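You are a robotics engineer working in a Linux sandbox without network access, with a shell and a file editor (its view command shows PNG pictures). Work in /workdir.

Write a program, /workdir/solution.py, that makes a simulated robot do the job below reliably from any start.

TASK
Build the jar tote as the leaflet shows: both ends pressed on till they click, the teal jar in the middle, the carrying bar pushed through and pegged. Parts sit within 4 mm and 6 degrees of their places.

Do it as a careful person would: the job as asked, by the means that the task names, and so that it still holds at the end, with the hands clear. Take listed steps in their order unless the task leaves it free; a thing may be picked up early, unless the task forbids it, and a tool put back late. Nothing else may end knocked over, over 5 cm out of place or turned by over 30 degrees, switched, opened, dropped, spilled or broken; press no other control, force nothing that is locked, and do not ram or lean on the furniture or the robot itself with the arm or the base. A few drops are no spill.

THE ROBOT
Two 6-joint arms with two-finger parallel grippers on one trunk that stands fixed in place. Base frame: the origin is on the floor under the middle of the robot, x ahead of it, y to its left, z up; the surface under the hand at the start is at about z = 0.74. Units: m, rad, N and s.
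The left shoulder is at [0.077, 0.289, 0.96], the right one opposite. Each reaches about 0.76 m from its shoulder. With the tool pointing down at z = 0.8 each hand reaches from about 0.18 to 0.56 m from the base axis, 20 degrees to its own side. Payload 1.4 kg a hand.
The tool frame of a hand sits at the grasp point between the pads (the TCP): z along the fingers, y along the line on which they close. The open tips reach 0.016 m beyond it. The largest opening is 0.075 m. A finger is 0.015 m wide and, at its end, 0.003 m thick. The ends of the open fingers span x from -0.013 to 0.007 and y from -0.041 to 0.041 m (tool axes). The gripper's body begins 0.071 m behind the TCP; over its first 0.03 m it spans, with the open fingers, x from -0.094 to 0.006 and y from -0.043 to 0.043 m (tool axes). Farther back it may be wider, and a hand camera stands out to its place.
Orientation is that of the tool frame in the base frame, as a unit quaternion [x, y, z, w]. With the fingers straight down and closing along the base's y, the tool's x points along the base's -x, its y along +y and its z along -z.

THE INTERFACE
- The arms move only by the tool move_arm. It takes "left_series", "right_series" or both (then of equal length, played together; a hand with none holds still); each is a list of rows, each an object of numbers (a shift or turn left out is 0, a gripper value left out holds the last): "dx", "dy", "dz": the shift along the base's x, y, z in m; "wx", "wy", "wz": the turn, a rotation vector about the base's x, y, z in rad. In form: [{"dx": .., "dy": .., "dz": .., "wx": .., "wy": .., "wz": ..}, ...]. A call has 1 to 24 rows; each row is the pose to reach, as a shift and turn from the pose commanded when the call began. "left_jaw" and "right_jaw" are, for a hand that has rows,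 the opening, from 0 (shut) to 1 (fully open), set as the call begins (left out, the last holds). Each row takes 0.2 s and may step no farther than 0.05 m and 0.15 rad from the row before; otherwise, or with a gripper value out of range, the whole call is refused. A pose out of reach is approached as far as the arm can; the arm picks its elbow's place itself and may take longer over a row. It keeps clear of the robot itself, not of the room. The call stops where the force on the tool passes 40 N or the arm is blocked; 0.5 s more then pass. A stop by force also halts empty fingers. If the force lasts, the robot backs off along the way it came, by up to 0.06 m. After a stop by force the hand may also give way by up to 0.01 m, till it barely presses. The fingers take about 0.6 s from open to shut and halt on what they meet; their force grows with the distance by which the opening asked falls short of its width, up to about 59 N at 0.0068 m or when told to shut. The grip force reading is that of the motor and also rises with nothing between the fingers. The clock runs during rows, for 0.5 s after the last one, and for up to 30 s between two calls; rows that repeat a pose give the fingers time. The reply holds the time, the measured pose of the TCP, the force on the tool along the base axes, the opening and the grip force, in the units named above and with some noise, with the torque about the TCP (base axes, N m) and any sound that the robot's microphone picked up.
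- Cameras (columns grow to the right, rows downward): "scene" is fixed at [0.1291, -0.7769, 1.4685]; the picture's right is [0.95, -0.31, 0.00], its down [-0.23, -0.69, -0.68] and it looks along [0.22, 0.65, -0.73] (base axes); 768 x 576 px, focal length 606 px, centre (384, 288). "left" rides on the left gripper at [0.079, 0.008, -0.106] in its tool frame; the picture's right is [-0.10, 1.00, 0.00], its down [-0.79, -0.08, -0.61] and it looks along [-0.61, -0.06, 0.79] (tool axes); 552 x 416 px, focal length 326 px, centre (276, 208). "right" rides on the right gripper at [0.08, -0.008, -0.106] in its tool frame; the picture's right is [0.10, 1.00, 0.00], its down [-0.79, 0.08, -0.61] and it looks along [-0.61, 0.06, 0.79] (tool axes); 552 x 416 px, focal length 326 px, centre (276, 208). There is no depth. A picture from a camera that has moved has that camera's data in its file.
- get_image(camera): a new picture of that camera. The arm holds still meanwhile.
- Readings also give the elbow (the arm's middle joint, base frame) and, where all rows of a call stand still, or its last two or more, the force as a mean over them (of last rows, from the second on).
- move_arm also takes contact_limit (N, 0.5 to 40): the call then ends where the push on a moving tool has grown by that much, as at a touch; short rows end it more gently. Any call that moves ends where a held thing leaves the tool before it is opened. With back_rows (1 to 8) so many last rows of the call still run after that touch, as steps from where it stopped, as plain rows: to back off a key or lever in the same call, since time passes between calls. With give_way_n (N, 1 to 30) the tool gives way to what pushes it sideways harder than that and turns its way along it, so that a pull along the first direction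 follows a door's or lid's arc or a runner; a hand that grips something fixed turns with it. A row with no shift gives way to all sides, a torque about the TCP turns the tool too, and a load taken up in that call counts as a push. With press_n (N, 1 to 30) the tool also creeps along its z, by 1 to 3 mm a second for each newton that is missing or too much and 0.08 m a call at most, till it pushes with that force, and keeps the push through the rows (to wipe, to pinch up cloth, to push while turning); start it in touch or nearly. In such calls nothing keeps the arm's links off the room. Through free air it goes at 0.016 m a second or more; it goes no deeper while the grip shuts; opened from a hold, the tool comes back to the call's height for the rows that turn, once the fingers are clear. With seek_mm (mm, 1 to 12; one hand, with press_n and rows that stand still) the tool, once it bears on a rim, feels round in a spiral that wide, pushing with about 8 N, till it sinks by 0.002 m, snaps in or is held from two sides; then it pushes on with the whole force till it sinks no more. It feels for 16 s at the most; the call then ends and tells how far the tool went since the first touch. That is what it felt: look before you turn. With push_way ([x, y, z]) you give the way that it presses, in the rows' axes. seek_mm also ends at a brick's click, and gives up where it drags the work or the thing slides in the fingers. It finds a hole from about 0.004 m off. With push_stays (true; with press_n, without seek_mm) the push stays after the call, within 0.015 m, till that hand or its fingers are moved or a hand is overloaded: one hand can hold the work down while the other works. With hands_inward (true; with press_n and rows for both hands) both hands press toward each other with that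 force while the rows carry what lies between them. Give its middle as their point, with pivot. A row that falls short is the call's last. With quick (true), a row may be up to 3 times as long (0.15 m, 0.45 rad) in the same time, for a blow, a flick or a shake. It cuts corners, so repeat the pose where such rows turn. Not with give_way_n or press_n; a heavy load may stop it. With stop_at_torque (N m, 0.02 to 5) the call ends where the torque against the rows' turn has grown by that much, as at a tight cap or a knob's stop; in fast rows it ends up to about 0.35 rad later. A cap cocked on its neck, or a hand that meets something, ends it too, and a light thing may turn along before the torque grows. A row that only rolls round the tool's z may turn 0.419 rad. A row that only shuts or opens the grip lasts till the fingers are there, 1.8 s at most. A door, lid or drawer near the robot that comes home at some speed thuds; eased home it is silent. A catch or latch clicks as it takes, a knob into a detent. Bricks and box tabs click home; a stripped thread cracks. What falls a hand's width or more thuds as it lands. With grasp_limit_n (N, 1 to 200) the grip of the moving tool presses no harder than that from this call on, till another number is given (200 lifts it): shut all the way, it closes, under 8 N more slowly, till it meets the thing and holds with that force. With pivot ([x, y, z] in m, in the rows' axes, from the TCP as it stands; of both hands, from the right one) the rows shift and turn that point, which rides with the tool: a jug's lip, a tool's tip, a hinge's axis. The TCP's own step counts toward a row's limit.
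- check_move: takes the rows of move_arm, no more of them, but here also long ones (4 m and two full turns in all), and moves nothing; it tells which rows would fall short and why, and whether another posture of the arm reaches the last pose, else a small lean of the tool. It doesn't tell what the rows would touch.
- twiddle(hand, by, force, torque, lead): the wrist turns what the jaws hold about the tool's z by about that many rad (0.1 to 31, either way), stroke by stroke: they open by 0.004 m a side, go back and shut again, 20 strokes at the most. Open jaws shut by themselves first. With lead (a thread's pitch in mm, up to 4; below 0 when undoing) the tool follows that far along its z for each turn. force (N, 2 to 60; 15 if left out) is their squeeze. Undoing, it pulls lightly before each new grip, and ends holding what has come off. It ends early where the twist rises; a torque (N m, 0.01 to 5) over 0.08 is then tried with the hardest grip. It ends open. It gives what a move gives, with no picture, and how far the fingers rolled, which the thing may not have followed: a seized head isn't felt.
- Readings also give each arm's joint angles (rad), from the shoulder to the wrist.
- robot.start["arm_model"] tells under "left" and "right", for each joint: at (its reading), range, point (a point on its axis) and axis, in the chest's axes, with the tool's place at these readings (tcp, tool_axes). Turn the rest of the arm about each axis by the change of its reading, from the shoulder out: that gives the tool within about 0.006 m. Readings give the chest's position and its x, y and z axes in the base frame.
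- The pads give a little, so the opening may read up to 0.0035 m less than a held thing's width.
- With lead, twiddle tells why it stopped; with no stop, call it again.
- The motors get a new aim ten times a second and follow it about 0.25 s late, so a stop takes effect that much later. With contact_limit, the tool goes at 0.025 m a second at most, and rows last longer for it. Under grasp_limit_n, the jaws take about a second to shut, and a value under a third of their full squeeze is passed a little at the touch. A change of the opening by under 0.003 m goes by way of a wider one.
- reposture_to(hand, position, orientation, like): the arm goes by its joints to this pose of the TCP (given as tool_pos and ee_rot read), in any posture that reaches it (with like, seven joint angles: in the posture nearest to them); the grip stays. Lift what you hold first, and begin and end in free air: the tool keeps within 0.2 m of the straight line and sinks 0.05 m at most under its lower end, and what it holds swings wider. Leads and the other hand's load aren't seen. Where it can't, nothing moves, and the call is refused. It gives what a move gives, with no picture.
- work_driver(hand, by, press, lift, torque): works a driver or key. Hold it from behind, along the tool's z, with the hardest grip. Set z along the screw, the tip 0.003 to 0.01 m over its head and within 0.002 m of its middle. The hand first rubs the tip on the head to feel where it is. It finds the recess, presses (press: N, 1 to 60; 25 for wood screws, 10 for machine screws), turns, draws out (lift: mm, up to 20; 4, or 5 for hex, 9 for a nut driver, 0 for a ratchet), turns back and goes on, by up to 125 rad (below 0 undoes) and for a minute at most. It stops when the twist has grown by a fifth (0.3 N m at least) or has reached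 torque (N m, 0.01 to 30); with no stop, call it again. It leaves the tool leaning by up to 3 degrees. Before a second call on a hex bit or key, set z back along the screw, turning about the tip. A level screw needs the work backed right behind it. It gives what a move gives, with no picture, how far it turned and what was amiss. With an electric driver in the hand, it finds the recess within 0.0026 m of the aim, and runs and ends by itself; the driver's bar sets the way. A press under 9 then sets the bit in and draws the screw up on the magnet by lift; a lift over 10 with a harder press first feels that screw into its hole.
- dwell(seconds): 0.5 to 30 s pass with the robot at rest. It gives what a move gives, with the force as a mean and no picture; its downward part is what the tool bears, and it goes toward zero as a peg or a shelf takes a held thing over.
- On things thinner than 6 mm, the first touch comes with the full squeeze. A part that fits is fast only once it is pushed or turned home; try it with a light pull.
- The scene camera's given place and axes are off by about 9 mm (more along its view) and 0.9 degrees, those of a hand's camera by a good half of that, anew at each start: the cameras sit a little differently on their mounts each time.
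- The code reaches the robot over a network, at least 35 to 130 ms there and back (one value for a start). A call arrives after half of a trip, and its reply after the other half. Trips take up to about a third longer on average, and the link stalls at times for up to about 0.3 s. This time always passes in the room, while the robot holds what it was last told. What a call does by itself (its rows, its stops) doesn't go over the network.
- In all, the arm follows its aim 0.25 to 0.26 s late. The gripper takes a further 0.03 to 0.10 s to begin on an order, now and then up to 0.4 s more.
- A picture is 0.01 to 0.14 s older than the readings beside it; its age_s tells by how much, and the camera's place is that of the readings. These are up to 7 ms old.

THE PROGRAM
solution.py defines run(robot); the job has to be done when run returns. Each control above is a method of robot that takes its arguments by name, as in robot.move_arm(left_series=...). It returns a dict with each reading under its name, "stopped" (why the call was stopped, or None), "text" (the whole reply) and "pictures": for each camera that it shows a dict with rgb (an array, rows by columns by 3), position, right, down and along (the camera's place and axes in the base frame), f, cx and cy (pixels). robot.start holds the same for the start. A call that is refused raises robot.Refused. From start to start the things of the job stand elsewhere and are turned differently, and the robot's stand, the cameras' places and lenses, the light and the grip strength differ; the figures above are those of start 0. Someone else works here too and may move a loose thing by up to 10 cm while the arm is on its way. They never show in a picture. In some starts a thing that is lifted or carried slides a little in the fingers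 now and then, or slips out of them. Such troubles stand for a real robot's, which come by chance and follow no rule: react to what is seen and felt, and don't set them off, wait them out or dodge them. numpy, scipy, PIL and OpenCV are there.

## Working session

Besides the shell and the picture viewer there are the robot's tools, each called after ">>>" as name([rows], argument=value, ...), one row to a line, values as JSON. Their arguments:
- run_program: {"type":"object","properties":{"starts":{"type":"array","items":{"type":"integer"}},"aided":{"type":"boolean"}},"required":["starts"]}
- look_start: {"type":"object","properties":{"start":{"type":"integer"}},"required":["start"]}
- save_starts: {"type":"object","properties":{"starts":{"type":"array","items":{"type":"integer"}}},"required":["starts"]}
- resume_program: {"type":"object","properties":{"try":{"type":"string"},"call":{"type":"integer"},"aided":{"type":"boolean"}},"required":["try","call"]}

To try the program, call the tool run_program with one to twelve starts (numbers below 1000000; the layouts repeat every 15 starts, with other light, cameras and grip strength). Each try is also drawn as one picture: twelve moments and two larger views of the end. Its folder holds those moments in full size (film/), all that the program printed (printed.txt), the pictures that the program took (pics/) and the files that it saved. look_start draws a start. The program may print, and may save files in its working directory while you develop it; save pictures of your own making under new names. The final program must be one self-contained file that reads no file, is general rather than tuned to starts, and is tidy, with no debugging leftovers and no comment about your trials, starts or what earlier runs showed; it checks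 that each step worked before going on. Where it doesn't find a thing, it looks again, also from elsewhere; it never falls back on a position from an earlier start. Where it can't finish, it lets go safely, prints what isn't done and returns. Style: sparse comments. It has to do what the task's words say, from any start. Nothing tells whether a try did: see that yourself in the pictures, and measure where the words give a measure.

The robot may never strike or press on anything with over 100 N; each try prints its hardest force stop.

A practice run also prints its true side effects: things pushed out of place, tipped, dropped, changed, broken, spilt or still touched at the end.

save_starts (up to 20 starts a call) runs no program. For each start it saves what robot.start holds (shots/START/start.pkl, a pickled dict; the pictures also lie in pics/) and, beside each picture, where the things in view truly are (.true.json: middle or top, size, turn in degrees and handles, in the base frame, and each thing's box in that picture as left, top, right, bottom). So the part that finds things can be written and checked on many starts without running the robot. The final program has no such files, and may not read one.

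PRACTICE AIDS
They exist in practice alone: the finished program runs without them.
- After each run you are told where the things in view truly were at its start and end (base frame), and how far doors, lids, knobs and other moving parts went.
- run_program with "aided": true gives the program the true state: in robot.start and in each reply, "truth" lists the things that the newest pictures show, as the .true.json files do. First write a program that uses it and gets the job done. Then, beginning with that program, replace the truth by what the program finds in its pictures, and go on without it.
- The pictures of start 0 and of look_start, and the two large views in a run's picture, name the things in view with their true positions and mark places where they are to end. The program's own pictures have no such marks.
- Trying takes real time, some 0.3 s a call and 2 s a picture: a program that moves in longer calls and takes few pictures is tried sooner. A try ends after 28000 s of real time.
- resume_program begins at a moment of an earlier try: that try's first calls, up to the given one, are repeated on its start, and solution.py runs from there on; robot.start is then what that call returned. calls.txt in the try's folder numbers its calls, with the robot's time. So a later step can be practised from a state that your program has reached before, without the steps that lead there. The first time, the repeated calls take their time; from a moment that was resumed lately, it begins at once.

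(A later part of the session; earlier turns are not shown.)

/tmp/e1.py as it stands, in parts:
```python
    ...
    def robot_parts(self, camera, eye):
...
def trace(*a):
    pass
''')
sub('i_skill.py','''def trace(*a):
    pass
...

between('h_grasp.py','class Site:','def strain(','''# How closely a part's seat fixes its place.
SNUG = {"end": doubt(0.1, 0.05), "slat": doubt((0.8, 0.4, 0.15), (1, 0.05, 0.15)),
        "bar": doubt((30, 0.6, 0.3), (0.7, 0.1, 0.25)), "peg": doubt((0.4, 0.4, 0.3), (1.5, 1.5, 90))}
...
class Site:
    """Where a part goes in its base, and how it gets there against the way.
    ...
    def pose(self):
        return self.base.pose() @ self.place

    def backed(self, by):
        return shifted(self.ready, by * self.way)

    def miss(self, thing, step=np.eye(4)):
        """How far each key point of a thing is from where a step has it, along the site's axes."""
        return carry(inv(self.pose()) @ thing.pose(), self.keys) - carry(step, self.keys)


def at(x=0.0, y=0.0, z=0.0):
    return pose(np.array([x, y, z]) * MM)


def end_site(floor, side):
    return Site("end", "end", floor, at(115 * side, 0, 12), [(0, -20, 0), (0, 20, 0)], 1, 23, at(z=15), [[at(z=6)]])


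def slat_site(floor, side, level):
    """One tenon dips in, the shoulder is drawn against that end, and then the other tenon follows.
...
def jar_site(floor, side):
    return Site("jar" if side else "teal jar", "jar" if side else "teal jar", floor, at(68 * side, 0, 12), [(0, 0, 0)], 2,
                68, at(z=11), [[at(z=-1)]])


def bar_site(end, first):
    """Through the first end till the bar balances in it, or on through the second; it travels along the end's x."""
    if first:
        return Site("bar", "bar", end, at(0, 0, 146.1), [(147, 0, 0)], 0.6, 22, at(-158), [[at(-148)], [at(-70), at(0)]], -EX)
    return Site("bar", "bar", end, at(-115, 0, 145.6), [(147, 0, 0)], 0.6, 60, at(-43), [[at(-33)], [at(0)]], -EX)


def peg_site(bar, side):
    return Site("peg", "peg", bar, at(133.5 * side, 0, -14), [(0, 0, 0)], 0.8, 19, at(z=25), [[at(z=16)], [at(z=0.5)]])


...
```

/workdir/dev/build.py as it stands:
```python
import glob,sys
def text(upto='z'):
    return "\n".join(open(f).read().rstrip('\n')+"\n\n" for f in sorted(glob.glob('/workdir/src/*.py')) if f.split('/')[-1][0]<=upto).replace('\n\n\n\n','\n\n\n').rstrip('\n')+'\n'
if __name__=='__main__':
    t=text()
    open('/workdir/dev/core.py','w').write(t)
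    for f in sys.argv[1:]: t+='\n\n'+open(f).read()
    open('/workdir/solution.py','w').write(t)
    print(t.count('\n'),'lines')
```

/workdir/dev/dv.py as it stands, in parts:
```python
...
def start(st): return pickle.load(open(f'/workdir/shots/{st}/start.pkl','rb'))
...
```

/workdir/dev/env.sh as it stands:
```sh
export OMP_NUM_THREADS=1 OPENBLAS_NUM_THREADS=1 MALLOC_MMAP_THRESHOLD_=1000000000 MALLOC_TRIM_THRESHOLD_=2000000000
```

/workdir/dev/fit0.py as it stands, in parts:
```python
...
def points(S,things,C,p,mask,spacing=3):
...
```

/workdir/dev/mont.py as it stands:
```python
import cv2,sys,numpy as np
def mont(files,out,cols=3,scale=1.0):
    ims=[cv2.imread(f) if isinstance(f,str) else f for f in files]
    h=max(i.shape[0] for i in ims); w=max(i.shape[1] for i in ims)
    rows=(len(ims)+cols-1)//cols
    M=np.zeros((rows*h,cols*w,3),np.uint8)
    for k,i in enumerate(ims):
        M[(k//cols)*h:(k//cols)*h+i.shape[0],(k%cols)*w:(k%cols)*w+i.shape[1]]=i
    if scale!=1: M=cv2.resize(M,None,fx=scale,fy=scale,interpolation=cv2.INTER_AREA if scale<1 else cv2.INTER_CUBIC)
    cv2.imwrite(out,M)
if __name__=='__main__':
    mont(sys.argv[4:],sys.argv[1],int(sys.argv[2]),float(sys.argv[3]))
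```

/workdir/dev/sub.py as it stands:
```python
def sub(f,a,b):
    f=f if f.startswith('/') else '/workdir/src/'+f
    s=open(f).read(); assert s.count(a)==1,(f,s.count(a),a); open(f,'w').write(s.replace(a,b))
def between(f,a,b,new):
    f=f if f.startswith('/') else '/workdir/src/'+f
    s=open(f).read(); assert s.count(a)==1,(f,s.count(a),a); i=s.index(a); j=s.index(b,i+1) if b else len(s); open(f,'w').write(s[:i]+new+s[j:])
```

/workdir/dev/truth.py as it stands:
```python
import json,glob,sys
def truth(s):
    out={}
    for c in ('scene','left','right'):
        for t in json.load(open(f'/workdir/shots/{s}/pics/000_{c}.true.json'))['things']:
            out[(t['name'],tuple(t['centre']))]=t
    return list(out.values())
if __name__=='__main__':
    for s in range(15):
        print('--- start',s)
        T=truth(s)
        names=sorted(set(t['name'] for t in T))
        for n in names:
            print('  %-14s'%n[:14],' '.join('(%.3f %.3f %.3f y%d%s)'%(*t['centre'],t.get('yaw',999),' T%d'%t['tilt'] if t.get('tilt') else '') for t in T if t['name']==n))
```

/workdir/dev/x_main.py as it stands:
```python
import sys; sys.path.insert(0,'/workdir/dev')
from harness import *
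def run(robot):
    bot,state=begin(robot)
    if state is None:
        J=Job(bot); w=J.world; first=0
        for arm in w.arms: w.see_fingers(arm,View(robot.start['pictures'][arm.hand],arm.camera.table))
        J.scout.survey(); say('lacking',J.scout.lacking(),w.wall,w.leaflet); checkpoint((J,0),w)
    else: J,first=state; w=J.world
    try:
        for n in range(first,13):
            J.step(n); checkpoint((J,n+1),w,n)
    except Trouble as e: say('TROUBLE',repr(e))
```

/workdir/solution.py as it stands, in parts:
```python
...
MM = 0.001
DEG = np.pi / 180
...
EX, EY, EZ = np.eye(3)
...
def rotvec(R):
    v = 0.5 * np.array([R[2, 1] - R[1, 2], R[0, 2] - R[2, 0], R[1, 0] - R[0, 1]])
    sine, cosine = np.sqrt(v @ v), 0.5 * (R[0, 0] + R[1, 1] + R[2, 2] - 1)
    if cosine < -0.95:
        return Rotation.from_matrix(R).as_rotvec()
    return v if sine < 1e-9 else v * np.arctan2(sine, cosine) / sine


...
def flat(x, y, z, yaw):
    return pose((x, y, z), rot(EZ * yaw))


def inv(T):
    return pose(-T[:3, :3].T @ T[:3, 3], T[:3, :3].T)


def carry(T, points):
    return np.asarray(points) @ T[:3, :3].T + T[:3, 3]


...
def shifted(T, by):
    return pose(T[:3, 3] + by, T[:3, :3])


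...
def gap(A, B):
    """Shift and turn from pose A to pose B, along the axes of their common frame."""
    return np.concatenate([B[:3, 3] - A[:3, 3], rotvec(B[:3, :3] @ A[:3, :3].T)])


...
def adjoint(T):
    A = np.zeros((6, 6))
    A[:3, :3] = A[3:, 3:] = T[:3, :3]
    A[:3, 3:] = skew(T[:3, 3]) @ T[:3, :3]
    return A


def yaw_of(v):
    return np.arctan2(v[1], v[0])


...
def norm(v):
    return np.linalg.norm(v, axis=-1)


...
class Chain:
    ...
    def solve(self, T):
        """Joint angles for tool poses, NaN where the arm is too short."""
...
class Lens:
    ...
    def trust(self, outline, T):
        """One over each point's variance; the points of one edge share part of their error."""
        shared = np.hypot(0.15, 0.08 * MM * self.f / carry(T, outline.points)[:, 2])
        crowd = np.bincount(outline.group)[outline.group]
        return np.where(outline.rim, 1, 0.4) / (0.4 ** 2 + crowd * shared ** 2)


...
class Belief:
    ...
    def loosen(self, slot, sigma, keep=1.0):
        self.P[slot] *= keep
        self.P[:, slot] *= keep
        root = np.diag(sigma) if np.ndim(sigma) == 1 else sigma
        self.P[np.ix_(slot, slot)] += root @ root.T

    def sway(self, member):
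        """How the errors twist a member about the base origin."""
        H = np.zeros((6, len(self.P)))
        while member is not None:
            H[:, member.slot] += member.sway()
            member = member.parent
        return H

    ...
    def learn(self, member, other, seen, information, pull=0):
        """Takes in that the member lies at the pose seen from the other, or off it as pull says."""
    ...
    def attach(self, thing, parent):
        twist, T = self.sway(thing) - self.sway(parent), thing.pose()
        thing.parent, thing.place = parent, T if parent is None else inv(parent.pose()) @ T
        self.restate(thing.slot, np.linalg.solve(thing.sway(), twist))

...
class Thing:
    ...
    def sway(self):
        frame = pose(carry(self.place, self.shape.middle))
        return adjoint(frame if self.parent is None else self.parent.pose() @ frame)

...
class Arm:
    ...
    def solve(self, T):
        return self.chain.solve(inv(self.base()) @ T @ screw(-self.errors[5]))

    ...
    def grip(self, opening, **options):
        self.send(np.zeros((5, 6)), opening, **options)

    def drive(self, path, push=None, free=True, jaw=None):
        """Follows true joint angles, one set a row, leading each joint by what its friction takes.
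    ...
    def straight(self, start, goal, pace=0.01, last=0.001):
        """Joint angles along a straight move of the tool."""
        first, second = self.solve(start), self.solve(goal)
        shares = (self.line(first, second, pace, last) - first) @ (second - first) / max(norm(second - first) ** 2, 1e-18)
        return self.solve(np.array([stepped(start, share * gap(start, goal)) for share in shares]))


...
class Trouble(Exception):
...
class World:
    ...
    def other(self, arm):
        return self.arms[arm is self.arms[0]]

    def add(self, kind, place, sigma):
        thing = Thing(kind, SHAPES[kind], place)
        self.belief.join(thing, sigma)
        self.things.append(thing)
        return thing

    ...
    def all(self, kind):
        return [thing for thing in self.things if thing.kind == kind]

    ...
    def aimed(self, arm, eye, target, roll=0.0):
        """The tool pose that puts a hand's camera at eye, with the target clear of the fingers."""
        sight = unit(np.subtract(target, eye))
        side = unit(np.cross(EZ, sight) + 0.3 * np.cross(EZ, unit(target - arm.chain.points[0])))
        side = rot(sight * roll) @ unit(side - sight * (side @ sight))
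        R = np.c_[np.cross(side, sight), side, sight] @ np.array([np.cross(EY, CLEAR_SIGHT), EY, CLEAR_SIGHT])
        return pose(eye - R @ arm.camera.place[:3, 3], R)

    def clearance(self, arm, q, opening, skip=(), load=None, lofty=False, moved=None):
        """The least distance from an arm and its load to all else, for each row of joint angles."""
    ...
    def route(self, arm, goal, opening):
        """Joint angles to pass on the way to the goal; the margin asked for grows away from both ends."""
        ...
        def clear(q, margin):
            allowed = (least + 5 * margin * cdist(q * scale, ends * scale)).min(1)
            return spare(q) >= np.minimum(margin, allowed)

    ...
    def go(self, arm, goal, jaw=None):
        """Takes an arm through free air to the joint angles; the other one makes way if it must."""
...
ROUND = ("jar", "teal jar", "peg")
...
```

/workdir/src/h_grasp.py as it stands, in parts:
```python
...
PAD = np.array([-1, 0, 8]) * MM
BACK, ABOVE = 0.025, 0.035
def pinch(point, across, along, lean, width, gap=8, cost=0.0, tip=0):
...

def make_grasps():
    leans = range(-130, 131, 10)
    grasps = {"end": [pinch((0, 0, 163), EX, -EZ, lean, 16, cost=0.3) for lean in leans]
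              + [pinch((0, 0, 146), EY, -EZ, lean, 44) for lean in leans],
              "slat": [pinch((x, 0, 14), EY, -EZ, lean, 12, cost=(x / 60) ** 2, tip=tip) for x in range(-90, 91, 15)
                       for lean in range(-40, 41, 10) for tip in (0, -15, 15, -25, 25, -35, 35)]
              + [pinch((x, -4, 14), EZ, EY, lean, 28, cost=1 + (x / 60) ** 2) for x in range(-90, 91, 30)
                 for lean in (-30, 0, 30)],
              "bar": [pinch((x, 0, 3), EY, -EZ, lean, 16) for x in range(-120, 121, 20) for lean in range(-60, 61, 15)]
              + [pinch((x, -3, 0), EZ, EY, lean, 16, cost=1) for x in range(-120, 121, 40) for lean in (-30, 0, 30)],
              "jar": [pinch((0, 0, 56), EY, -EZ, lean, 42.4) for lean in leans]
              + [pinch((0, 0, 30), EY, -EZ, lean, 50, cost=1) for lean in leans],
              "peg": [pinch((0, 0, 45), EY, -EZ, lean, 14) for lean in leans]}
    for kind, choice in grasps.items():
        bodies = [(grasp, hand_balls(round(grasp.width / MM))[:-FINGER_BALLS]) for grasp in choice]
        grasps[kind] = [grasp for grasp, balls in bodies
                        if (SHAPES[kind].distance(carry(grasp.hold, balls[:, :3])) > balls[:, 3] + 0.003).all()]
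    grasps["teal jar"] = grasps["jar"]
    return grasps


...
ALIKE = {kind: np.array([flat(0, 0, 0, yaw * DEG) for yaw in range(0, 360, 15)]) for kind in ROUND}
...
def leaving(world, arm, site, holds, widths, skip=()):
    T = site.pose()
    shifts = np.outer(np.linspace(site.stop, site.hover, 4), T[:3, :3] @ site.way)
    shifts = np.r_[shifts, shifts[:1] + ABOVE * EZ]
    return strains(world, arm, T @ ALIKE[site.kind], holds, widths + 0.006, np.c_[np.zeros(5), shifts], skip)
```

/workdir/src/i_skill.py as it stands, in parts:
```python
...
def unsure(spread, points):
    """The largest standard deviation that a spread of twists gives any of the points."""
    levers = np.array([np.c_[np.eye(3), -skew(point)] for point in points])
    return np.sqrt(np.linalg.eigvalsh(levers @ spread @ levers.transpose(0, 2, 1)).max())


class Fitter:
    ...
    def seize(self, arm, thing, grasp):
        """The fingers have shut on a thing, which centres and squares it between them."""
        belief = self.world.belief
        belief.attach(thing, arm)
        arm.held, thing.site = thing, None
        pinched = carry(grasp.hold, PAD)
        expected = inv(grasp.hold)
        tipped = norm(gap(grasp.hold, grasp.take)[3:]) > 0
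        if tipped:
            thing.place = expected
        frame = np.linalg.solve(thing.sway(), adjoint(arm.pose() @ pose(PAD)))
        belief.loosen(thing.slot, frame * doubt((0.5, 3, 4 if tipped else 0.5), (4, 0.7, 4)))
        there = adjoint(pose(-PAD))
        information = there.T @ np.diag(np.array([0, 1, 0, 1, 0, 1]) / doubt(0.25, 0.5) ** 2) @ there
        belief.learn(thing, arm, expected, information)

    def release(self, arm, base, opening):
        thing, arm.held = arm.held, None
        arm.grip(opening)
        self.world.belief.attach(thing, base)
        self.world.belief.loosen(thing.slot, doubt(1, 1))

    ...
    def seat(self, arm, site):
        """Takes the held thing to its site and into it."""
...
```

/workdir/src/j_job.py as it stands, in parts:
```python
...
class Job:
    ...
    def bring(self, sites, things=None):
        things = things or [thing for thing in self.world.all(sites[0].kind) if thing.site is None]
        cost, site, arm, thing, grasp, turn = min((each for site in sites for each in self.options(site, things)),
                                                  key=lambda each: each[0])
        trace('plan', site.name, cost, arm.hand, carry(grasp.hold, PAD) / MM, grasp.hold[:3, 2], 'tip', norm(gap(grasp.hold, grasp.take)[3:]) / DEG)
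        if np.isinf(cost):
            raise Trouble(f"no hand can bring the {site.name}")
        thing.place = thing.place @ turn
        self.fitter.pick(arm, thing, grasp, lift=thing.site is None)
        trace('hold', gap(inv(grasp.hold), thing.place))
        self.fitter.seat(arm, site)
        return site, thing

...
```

```bash
cd /workdir/dev; echo 'export PYTHONPATH=/workdir/dev' >> env.sh; . env.sh; python /tmp/e1.py; cat > /tmp/e2.py <<'E'
from sub import *
between('h_grasp.py','def bar_site(','def peg_site(','''def bar_site(end, turn, first):
    """Through the first end till the bar balances in it, or on through the second one."""
    hole = flat(0, 0, 0.1461, turn)
    if first:
        return Site("bar", "bar", end, hole, [(147, 0, 0)], 0.6, 22, at(-158), [[at(-148)], [at(-70), at(0)]], -EX)
    return Site("bar", "bar", end, hole @ at(-115), [(147, 0, 0)], 0.6, 60, at(-43), [[at(-33)], [at(0)]], -EX)


''')
between('i_skill.py','    def release(',None,'''    def release(self, arm, base):
        """Lets go, opening as wide as there is room for, and lifts the hand clear."""
        world, thing = self.world, arm.held
        path = arm.straight(arm.pose(), shifted(arm.pose(), ABOVE * EZ), 0.006)
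        room = world.clearance(arm, path, arm.opening + 0.016, [thing]).min()
        arm.grip(arm.opening + np.clip(2 * room + 0.012, 0.007, 0.016))
        arm.held = None
        world.belief.attach(thing, base)
        world.belief.loosen(thing.slot, doubt(1, 1))
        self.glide(arm, shifted(arm.pose(), ABOVE * EZ), 0.006)

    def telling(self, camera, eye, thing, apart):
        """The information on a thing's twist about the base origin that a picture from eye would give."""
        shape, T, blockers = self.world.stage(thing, eye, self.world.robot_parts(camera, eye), apart)
        outline = camera.lens.outline(shape, T, blockers)
        if outline.rim.sum() < 20:
            return np.zeros((6, 6))
        slopes = camera.lens.slopes(outline, T) @ adjoint(inv(eye))
        return slopes.T * camera.lens.trust(outline, T) @ slopes

    def watch(self, arm, base, points, sweep):
        """Takes the other hand's camera to where it best tells how the held thing lies to the base."""
        world, rng = self.world, self.world.rng
        watcher, thing, count = world.other(arm), arm.held, 3000
        turn, rise, far, roll = rng.uniform((-np.pi, 0.1, 0.11, -2.5), (np.pi, 1.2, 0.33, 2.5), (count, 4)).T
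        targets = rng.dirichlet(np.ones(len(points)), count) @ points
        eyes = targets + far[:, None] * np.c_[np.cos(turn) * np.cos(rise), np.sin(turn) * np.cos(rise), np.sin(rise)]
        q = watcher.solve(world.aimed(watcher, eyes, targets + rng.normal(size=(count, 3)) * 0.12 * far[:, None], roll))
        q = q[watcher.room(q) > 0.08][:400]
        for joints in sweep:
            if len(q):
                q = q[world.clearance(watcher, q, watcher.opening, lofty=True, moved={arm: joints}) > 0.018]
        H = world.belief.sway(thing) - world.belief.sway(base)
        around = adjoint(pose(points.mean(0)))
        spread = H @ world.belief.P @ H.T + (around * doubt(1.5, 0.5) ** 2) @ around.T
        loose = np.linalg.inv((around * doubt(3, 0.5) ** 2) @ around.T)
        scores = []
        for T in watcher.tool(q[:50]):
            held, fixed = (self.telling(watcher.camera, T @ watcher.camera.place, each, [base]) for each in (thing, base))
            between = held @ np.linalg.solve(held + fixed + loose, fixed + loose)
            scores.append(unsure(np.linalg.solve(np.eye(6) + spread @ between, spread), points))
        trace('watch', len(q), np.sort(scores)[:4] / MM)
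        for best in np.argsort(scores)[:3]:
            if world.route(watcher, q[best], watcher.opening) is not None:
                world.go(watcher, q[best])
                return watcher.camera
        return None


class Insertion:
    """Takes the thing in a hand to its site and into it."""

    def __init__(self, fitter, arm, site):
        self.fitter, self.world, self.arm, self.site, self.thing = fitter, fitter.world, arm, site, arm.held
        costs = leaving(self.world, arm, site, inv(self.thing.place)[None], np.array([arm.opening]))[0]
        if np.isinf(costs.min()):
            raise Trouble(f"the {self.thing.kind} lies badly in the hand")
        self.thing.place = self.thing.place @ inv(ALIKE[site.kind][costs.argmin()])
        self.planned, self.watcher = inv(self.thing.place), None

    def tool(self, step):
        """Where the tool must be for the thing to be at a step of its way in."""
        spin = yaw_of((self.planned @ self.thing.place)[:3, 0]) if self.thing.kind in ROUND else 0
        return self.site.pose() @ step @ flat(0, 0, 0, spin) @ inv(self.thing.place)

    def aside(self):
        return norm(np.cross(self.site.miss(self.thing, self.site.ready), self.site.way)).max()

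    def lag(self, step):
        return (self.site.miss(self.thing, step) @ self.site.way).max()

    def doubt(self):
        base = self.site.base
        return unsure(self.world.belief.spread(self.thing, base), carry(inv(base.pose()) @ self.thing.pose(), self.site.keys))

    def tell(self, word, step):
        trace('  ', word, (self.site.miss(self.thing, step) / MM).round(1).tolist(), 'tilt', (rotvec((inv(self.site.pose() @ step) @ self.thing.pose())[:3, :3]) / DEG).round(1),
              'sd %.2f' % (self.doubt() / MM), 'F', np.round(self.arm.reply[self.arm.hand + '_force'], 1))

    def look(self, *cameras):
        for camera in cameras or [self.watcher or self.arm.camera]:
            if camera is not None:
                self.world.look(camera, self.thing, self.site.base)

    def run(self):
        arm, site, glide = self.arm, self.site, self.fitter.glide
        if self.thing.site is None:
            self.world.go(arm, arm.solve(self.tool(site.hover)))
        self.look(arm.camera)
        self.tell('hover', site.hover)
        glide(arm, self.tool(site.backed(0.009)), free=self.thing.site is None)
        for attempt in range(8):
            if self.watcher is None and (attempt or self.doubt() > site.play * 0.7):
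                last = site.stages[-1][-1]
                sweep = arm.solve(np.array([self.tool(site.hover), self.tool(last), shifted(self.tool(last), ABOVE * EZ)]))
                self.watcher = self.fitter.watch(arm, site.base, carry(site.pose() @ site.ready, site.keys), sweep)
            self.look()
            self.tell('high', site.backed(0.009))
            self.line_up()
            if self.enter():
                break
            glide(arm, self.tool(site.backed(0.009)), 0.004, free=False)
            self.unsettle()
            self.look(arm.camera)
        else:
            raise Trouble(f"the {site.name} does not go in")
        glide(arm, arm.pose(), free=False)
        self.fitter.release(arm, site.base if site.kind == "peg" else self.world.all("floor")[0])
        self.thing.site = site
        self.unsettle()
        self.look(arm.camera, self.watcher)
        self.tell('left', np.eye(4))
        self.settle()

    def line_up(self):
        arm, site, free = self.arm, self.site, self.thing.site is None
        for stroke in range(6):
            if stroke:
                self.fitter.glide(arm, self.tool(site.backed(0.005)), 0.004, free=free)
            self.fitter.glide(arm, self.tool(site.ready), 0.003, free=free)
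            self.tell('near', site.ready)
            if self.aside() < site.play * (1 + stroke / 4):
                self.look()
                self.tell('seen', site.ready)
                if self.aside() < site.play * (1 + stroke / 4):
                    return

    def enter(self):
        """Feeds the thing in, stage by stage; False if it is held up on the way."""
        arm, last = self.arm, self.site.ready
        arm.heard = ""
        for stage in self.site.stages:
            steps = [last] + stage
            path = [arm.straight(self.tool(a), self.tool(b), max(0.002, norm(gap(a, b)[:3]) / 10)) for a, b in zip(steps, stage)]
            last = stage[-1]
            if not arm.drive(np.concatenate(path), free=False):
                return False
            self.tell('in', last)
            if self.site.kind == "end":
                return self.press()
            self.unsettle()
            self.look()
            self.tell('seen', last)
            if self.lag(last) > 0.004:
                return False
        return True

    def press(self):
        goal = self.tool(np.eye(4))
        point, last = carry(goal, PAD), 0
        for force in (4, 8, 12, 16):
            pushes = np.outer(np.linspace(last, force, 4)[1:], np.r_[-EZ, np.cross(point, -EZ)])
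            self.arm.drive(np.repeat(self.arm.solve(goal)[None], 3, 0), pushes, free=False)
            self.tell('press %d' % force, np.eye(4))
            last = force
            if "snap" in self.arm.heard:
                return True
        return False

    def unsettle(self):
        """A touch may have shifted the floor and the bar that lies loose in it."""
        self.world.belief.loosen(self.world.all("floor")[0].slot, doubt((1, 1, 0), (0, 0, 0.4)))
        if self.site.base.kind == "bar":
            self.world.belief.loosen(self.site.base.slot, doubt((1, 0.4, 0.2), (0.5, 0.05, 0.1)))

    def settle(self):
        """The seat holds the part more exactly than the pictures show it."""
        site, thing = self.site, self.thing
        if thing.kind in ROUND:
            thing.place = thing.place @ flat(0, 0, 0, -yaw_of((inv(site.pose()) @ thing.pose())[:3, 0]))
        if norm(site.stages[-1][-1][:3, 3]) < 0.01 and (thing.kind != "bar" or site.ready[0, 3] > -0.1):
            own = adjoint(inv(site.place))
            self.world.belief.learn(thing, site.base, site.place, own.T / SNUG[thing.kind] ** 2 @ own)
''')
sub('i_skill.py','arm.held, thing.site = thing, None','arm.held = thing')
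between('j_job.py','''        self.fitter.seat(arm, site)''',None,'''        Insertion(self.fitter, arm, site).run()
        return site, thing

    def step(self, n):
        world = self.world
        floor, = world.all("floor")
        if n == 0 and floor.place[1, 0] < 0:
            floor.place = floor.place @ flat(0, 0, 0, np.pi)
        ends = sorted([end for end in world.all("end") if end.site], key=lambda end: end.place[0, 3])
        if n < 2:
            self.bring([end_site(floor, (-1, 1)[n])])
        elif n < 6:
            used = [slat.site.place[:3, 3].tolist() for slat in world.all("slat") if slat.site]
            self.bring([site for site in (slat_site(floor, side, n // 4) for side in (-1, 1)) if site.place[:3, 3].tolist() not in used])
        elif n < 9:
            self.bring([jar_site(floor, 7 - n)])
        elif n == 9:
            self.bring([bar_site(ends[0], 0, True), bar_site(ends[1], np.pi, True)])
        elif n == 10:
            bar, = world.all("bar")
            first = bar.site.base is ends[0]
            self.bring([bar_site(ends[first], 0 if first else np.pi, False)], [bar])
        else:
            bar, = world.all("bar")
            self.bring([peg_site(bar, (1, -1)[n - 11])])
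''')
E
python /tmp/e2.py; python build.py; cp x_main.py ../solution.py; python -c "import core"; python - <<'E'
# which slat grasps let the hand's own camera see a shoulder
from dv import *
S=start(0); w=World(type('R',(),dict(start=S))()); arm=w.arms[1]; arm.opening=.011
F=Fitter(w); t=w.add('slat',np.eye(4),doubt(1,1)); t.parent=arm
for lean in range(-40,41,10):
    row=[]
    for x in range(-90,91,15):
        g=pinch((x,0,14),EY,-EZ,lean,12); t.place=inv(g.hold)
        I=F.telling(arm.camera,arm.camera.pose(),t,()); A=adjoint(t.pose()); I=A.T@I@A
        C=np.linalg.inv(I+np.diag(1/doubt((15,.3,5),(.5,6,.5))**2)); row.append('%4.1f/%3.1f'%(np.sqrt(C[0,0])/MM,unsure(C*np.outer(*[np.r_[0,1,1,1,1,1]]*2),np.array([(.107,0,0),(-.107,0,0)]))/MM))
    print('%3d'%lean,*row, g.hold[:3,0].round(1))
E
```

```text
1901 linesTraceback (most recent call last):
  File "<string>", line 1, in <module>
    import core
  File "/workdir/dev/core.py", line 6, in <module>
    import cv2
ModuleNotFoundError: No module named 'cv2'
Traceback (most recent call last):
  File "<stdin>", line 2, in <module>
  File "/workdir/dev/dv.py", line 1, in <module>
    from core import *
  File "/workdir/dev/core.py", line 6, in <module>
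    import cv2
ModuleNotFoundError: No module named 'cv2'
```

```bash
cd /workdir/dev; sed -i 's#export PYTHONPATH=/workdir/dev#export PYTHONPATH=/workdir/dev:$PYTHONPATH#' env.sh; . env.sh; cat > t12.py <<'E'
from dv import *
S=start(0); w=World(type('R',(),dict(start=S))()); arm=w.arms[1]; arm.opening=.011
F=Fitter(w); t=w.add('slat',np.eye(4),doubt(1,1)); t.parent=arm
for lean in range(-40,41,10):
    row=[]
    for x in range(-90,91,15):
        g=pinch((x,0,14),EY,-EZ,lean,12); t.place=inv(g.hold)
        I=F.telling(arm.camera,arm.camera.pose(),t,()); A=adjoint(t.pose()); I=A.T@I@A
        C=np.linalg.inv(I+np.diag(1/doubt((15,.3,5),(.5,6,.5))**2)); row.append('%4.1f/%3.1f'%(np.sqrt(C[0,0])/MM,unsure(C*np.outer(*[np.r_[0,1,1,1,1,1]]*2),np.array([(.107,0,0),(-.107,0,0)]))/MM))
    print('%3d'%lean,*row, g.hold[:3,0].round(1))
E
python t12.py
```

```text
-40  0.4/0.3  0.3/0.3  0.2/0.3  0.2/0.3  0.2/0.2  0.4/0.2  0.3/0.2  7.6/0.8  6.4/0.7  5.3/0.6  4.5/0.6  3.7/0.6  3.0/0.7 [-0.8  0.  -0.6]
-30  0.4/1.2  0.3/1.2  0.2/1.1  0.3/0.9  0.6/2.1  0.5/2.2 15.0/2.3  6.9/1.5  3.8/0.8  3.2/0.9  2.7/1.0  2.2/1.0  1.8/1.1 [-0.9  0.  -0.5]
-20  0.3/1.4  0.3/1.3  0.2/1.1  0.2/1.0  0.6/3.1 15.0/3.7 15.0/3.7 15.0/3.5 15.0/3.3 15.0/3.1  3.6/2.2  1.6/1.4  1.4/1.5 [-0.9  0.  -0.3]
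-10  0.3/1.4  0.2/1.3  0.2/1.1  0.3/1.6 15.0/5.1 15.0/4.9 15.0/4.9 15.0/4.7 15.0/4.5 15.0/4.0 15.0/4.3  2.3/3.3  1.2/2.0 [-1.   0.  -0.2]
  0  0.2/1.5  0.2/1.3  0.1/1.1  0.2/1.6 15.0/6.4 15.0/6.6 15.0/6.3 15.0/6.4 15.0/6.0 15.0/5.3 15.0/6.1  2.0/4.1  1.2/4.0 [-1.  0.  0.]
 10  0.2/1.5  0.1/1.2  0.1/1.0  0.2/2.3 15.0/7.1 15.0/7.1 15.0/7.0 15.0/6.8 15.0/6.4 15.0/6.2 15.0/6.7  1.5/5.0  0.9/4.4 [-1.   0.   0.2]
 20  0.2/1.3  0.1/1.1  0.6/4.9  0.8/6.1 15.0/7.3 15.0/7.3 15.0/7.2 15.0/7.0 15.0/6.6 15.0/6.5 15.0/7.1 15.0/7.2  0.6/4.5 [-0.9  0.   0.3]
 30  0.6/4.9  0.7/5.3  0.7/4.4  0.8/6.4  6.5/7.3 15.0/7.2 15.0/7.2 15.0/6.9 15.0/6.6 15.0/6.5 15.0/7.1 15.0/7.3  0.6/4.4 [-0.9  0.   0.5]
 40  0.7/4.8  0.7/4.2  0.8/3.7  0.9/5.4  8.0/6.4 15.0/6.2 15.0/6.0 15.0/5.7 15.0/5.4 15.0/5.7 15.0/6.2  0.7/5.4  0.3/2.7 [-0.8  0.   0.6]
```

```bash
cd /workdir/dev; . env.sh; python - <<'E'
from sub import *
sub('h_grasp.py','''              "slat": [pinch((x, 0, 14), EY, -EZ, lean, 12, cost=(x / 60) ** 2, tip=tip) for x in range(-90, 91, 15)
                       for lean in range(-40, 41, 10) for tip in (0, -15, 15, -25, 25, -35, 35)]''','''              "slat": [pinch((x, 0, 14), EY, -EZ, lean, 12, cost=(x / 80) ** 2 + blind(x, lean), tip=tip)
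                       for x in range(-90, 91, 15) for lean in range(-40, 41, 10) for tip in (0, -15, 15, -25, 25, -35, 35)]''')
sub('h_grasp.py','''def make_grasps():
''','''def blind(x, lean):
    """Whether the hand's camera sees neither shoulder of a slat held like this."""
    return x > np.interp(lean, (-40, -10, 10, 30), (-10, -45, -45, -90))


def make_grasps():
''')
E
python build.py; cp x_main.py ../solution.py; python -c "import core"
```

```text
1906 lines
```

>>> run_program(starts=[0], aided=true)

```text
start 0: the program crashed; ended at 645 s after 341 calls; force stops 0; side effects: tt end1 is still touched; tt bar is still touched; picture: runs/020_start0/film.png
truly, at the start (base frame, m): tote floor middle [0.384, -0.024, 0.751], turned -91.0 degrees; turned peg middle [0.24, -0.507, 0.766], turned 113.0 degrees; turned peg middle [0.31, -0.492, 0.766], turned 152.0 degrees; side slat middle [0.481, -0.038, 0.754], turned -93.0 degrees; side slat middle [0.293, 0.004, 0.754], turned -90.0 degrees; side slat middle [0.237, 0.205, 0.754], turned -94.0 degrees; side slat middle [0.396, 0.268, 0.754], turned 96.0 degrees; painted jar middle [0.447, -0.324, 0.77], turned -41.0 degrees; painted jar middle [0.257, -0.313, 0.77], turned 3.0 degrees; painted jar middle [0.33, -0.315, 0.77], turned -101.0 degrees; carrying bar middle [0.402, -0.235, 0.748], turned -5.0 degrees; tote end middle [0.519, 0.258, 0.833], turned -99.0 degrees; tote end middle [0.508, 0.189, 0.833], turned -99.0 degrees; slotted stand middle [0.513, 0.224, 0.758], turned -99.0 degrees; peg block middle [0.295, -0.405, 0.754], turned -90.0 degrees; leaflet middle [0.713, 0.013, 0.873], turned -87.0 degrees
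truly, at the end (base frame, m): tote floor middle [0.408, 0.052, 0.751], turned -93.0 degrees; turned peg middle [0.24, -0.507, 0.766], turned 113.0 degrees; turned peg middle [0.31, -0.492, 0.766], turned 152.0 degrees; side slat middle [0.365, 0.054, 0.808], turned -93.0 degrees; side slat middle [0.45, 0.05, 0.78], turned -93.0 degrees; side slat middle [0.365, 0.056, 0.78], turned -93.0 degrees; side slat middle [0.45, 0.05, 0.808], turned 87.0 degrees; painted jar middle [0.413, 0.122, 0.782], turned 106.0 degrees; painted jar middle [0.408, 0.052, 0.782], turned -29.0 degrees; painted jar middle [0.403, -0.016, 0.782], turned 73.0 degrees; carrying bar middle [0.376, -0.216, 0.911], turned 83.0 degrees; tote end middle [0.415, 0.167, 0.838], turned -93.0 degrees; tote end middle [0.401, -0.062, 0.838], turned -93.0 degrees; peg block middle [0.295, -0.405, 0.754], turned -90.0 degrees; small pink t-shirt middle [0.372, -0.606, 0.766]; leaflet middle [0.713, 0.013, 0.873], turned -87.0 degrees
8]    seen [[-3.3, -1.4, -1.1]] tilt [-0.3  0.7 -0.1] sd 1.48 F [ 2.5 -5.3  0.2]
[339 t644 c78]    in [[-93.0, -8.8, -57.2]] tilt [ 2.4 16.6 -6.5] sd 1.80 F [ -2.2 -26.    0.2]
[340 t644 c79]    unsound floor 0.15 0.22 538
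[340 t644 c79]    unsound end 0.20 0.03 76
[340 t644 c79]    wide bar 0.09 88 -> 0.95 114 [-22.   12.4 -10.7  -5.2   2.9  11.2]
[340 t644 c79] look left flo- sla? sla? bar+* sla? sla? jar? end-* tea?
[340 t644 c79]    seen [[-90.4, -14.0, -0.5]] tilt [ 1.   3.7 -7.4] sd 1.74 F [ -2.2 -26.    0.2]
Traceback (most recent call last):
  File "solution.py", line 12, in run
    J.step(n); checkpoint((J,n+1),w,n)
    ~~~~~~^^^
  File "/workdir/dev/core.py", line 1899, in step
    self.bring([bar_site(ends[0], 0, True), bar_site(ends[1], np.pi, True)])
    ~~~~~~~~~~^^^^^^^^^^^^^^^^^^^^^^^^^^^^^^^^^^^^^^^^^^^^^^^^^^^^^^^^^^^^^^
  File "/workdir/dev/core.py", line 1882, in bring
    Insertion(self.fitter, arm, site).run()
    ~~~~~~~~~~~~~~~~~~~~~~~~~~~~~~~~~~~~~^^
  File "/workdir/dev/core.py", line 1777, in run
    glide(arm, self.tool(site.backed(0.009)), 0.004, free=False)
    ~~~~~^^^^^^^^^^^^^^^^^^^^^^^^^^^^^^^^^^^^^^^^^^^^^^^^^^^^^^^
  File "/workdir/dev/core.py", line 1617, in glide
    if not arm.drive(path, **options):
           ~~~~~~~~~^^^^^^^^^^^^^^^^^
  File "/workdir/dev/harness.py", line 43, in drive
    r0=a.read.copy(); aim0=a.aim.copy(); q0=a.joints().copy(); tr=a.trail.copy(); ok=_drive(a,path,push,free,jaw)
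                                                                                     ~~~~~~^^^^^^^^^^^^^^^^^^^^^^
  File "/workdir/dev/core.py", line 965, in drive
    self.send([gap(origin, T) for T in self.chain.tool(chunk)], jaw)
    ~~~~~~~~~^^^^^^^^^^^^^^^^^^^^^^^^^^^^^^^^^^^^^^^^^^^^^^^^^^^^^^^
  File "/workdir/dev/core.py", line 940, in send
    self.reply = self.robot.move_arm(**options)
                 ~~~~~~~~~~~~~~~~~~~^^^^^^^^^^^
  File "/workdir/dev/harness.py", line 13, in call
    r=getattr(s.r,name)(**a); s.n+=1; s.last=r; s.t=r.get('time',s.t)
Refused: row 1 steps farther than a row can; nothing moved
```

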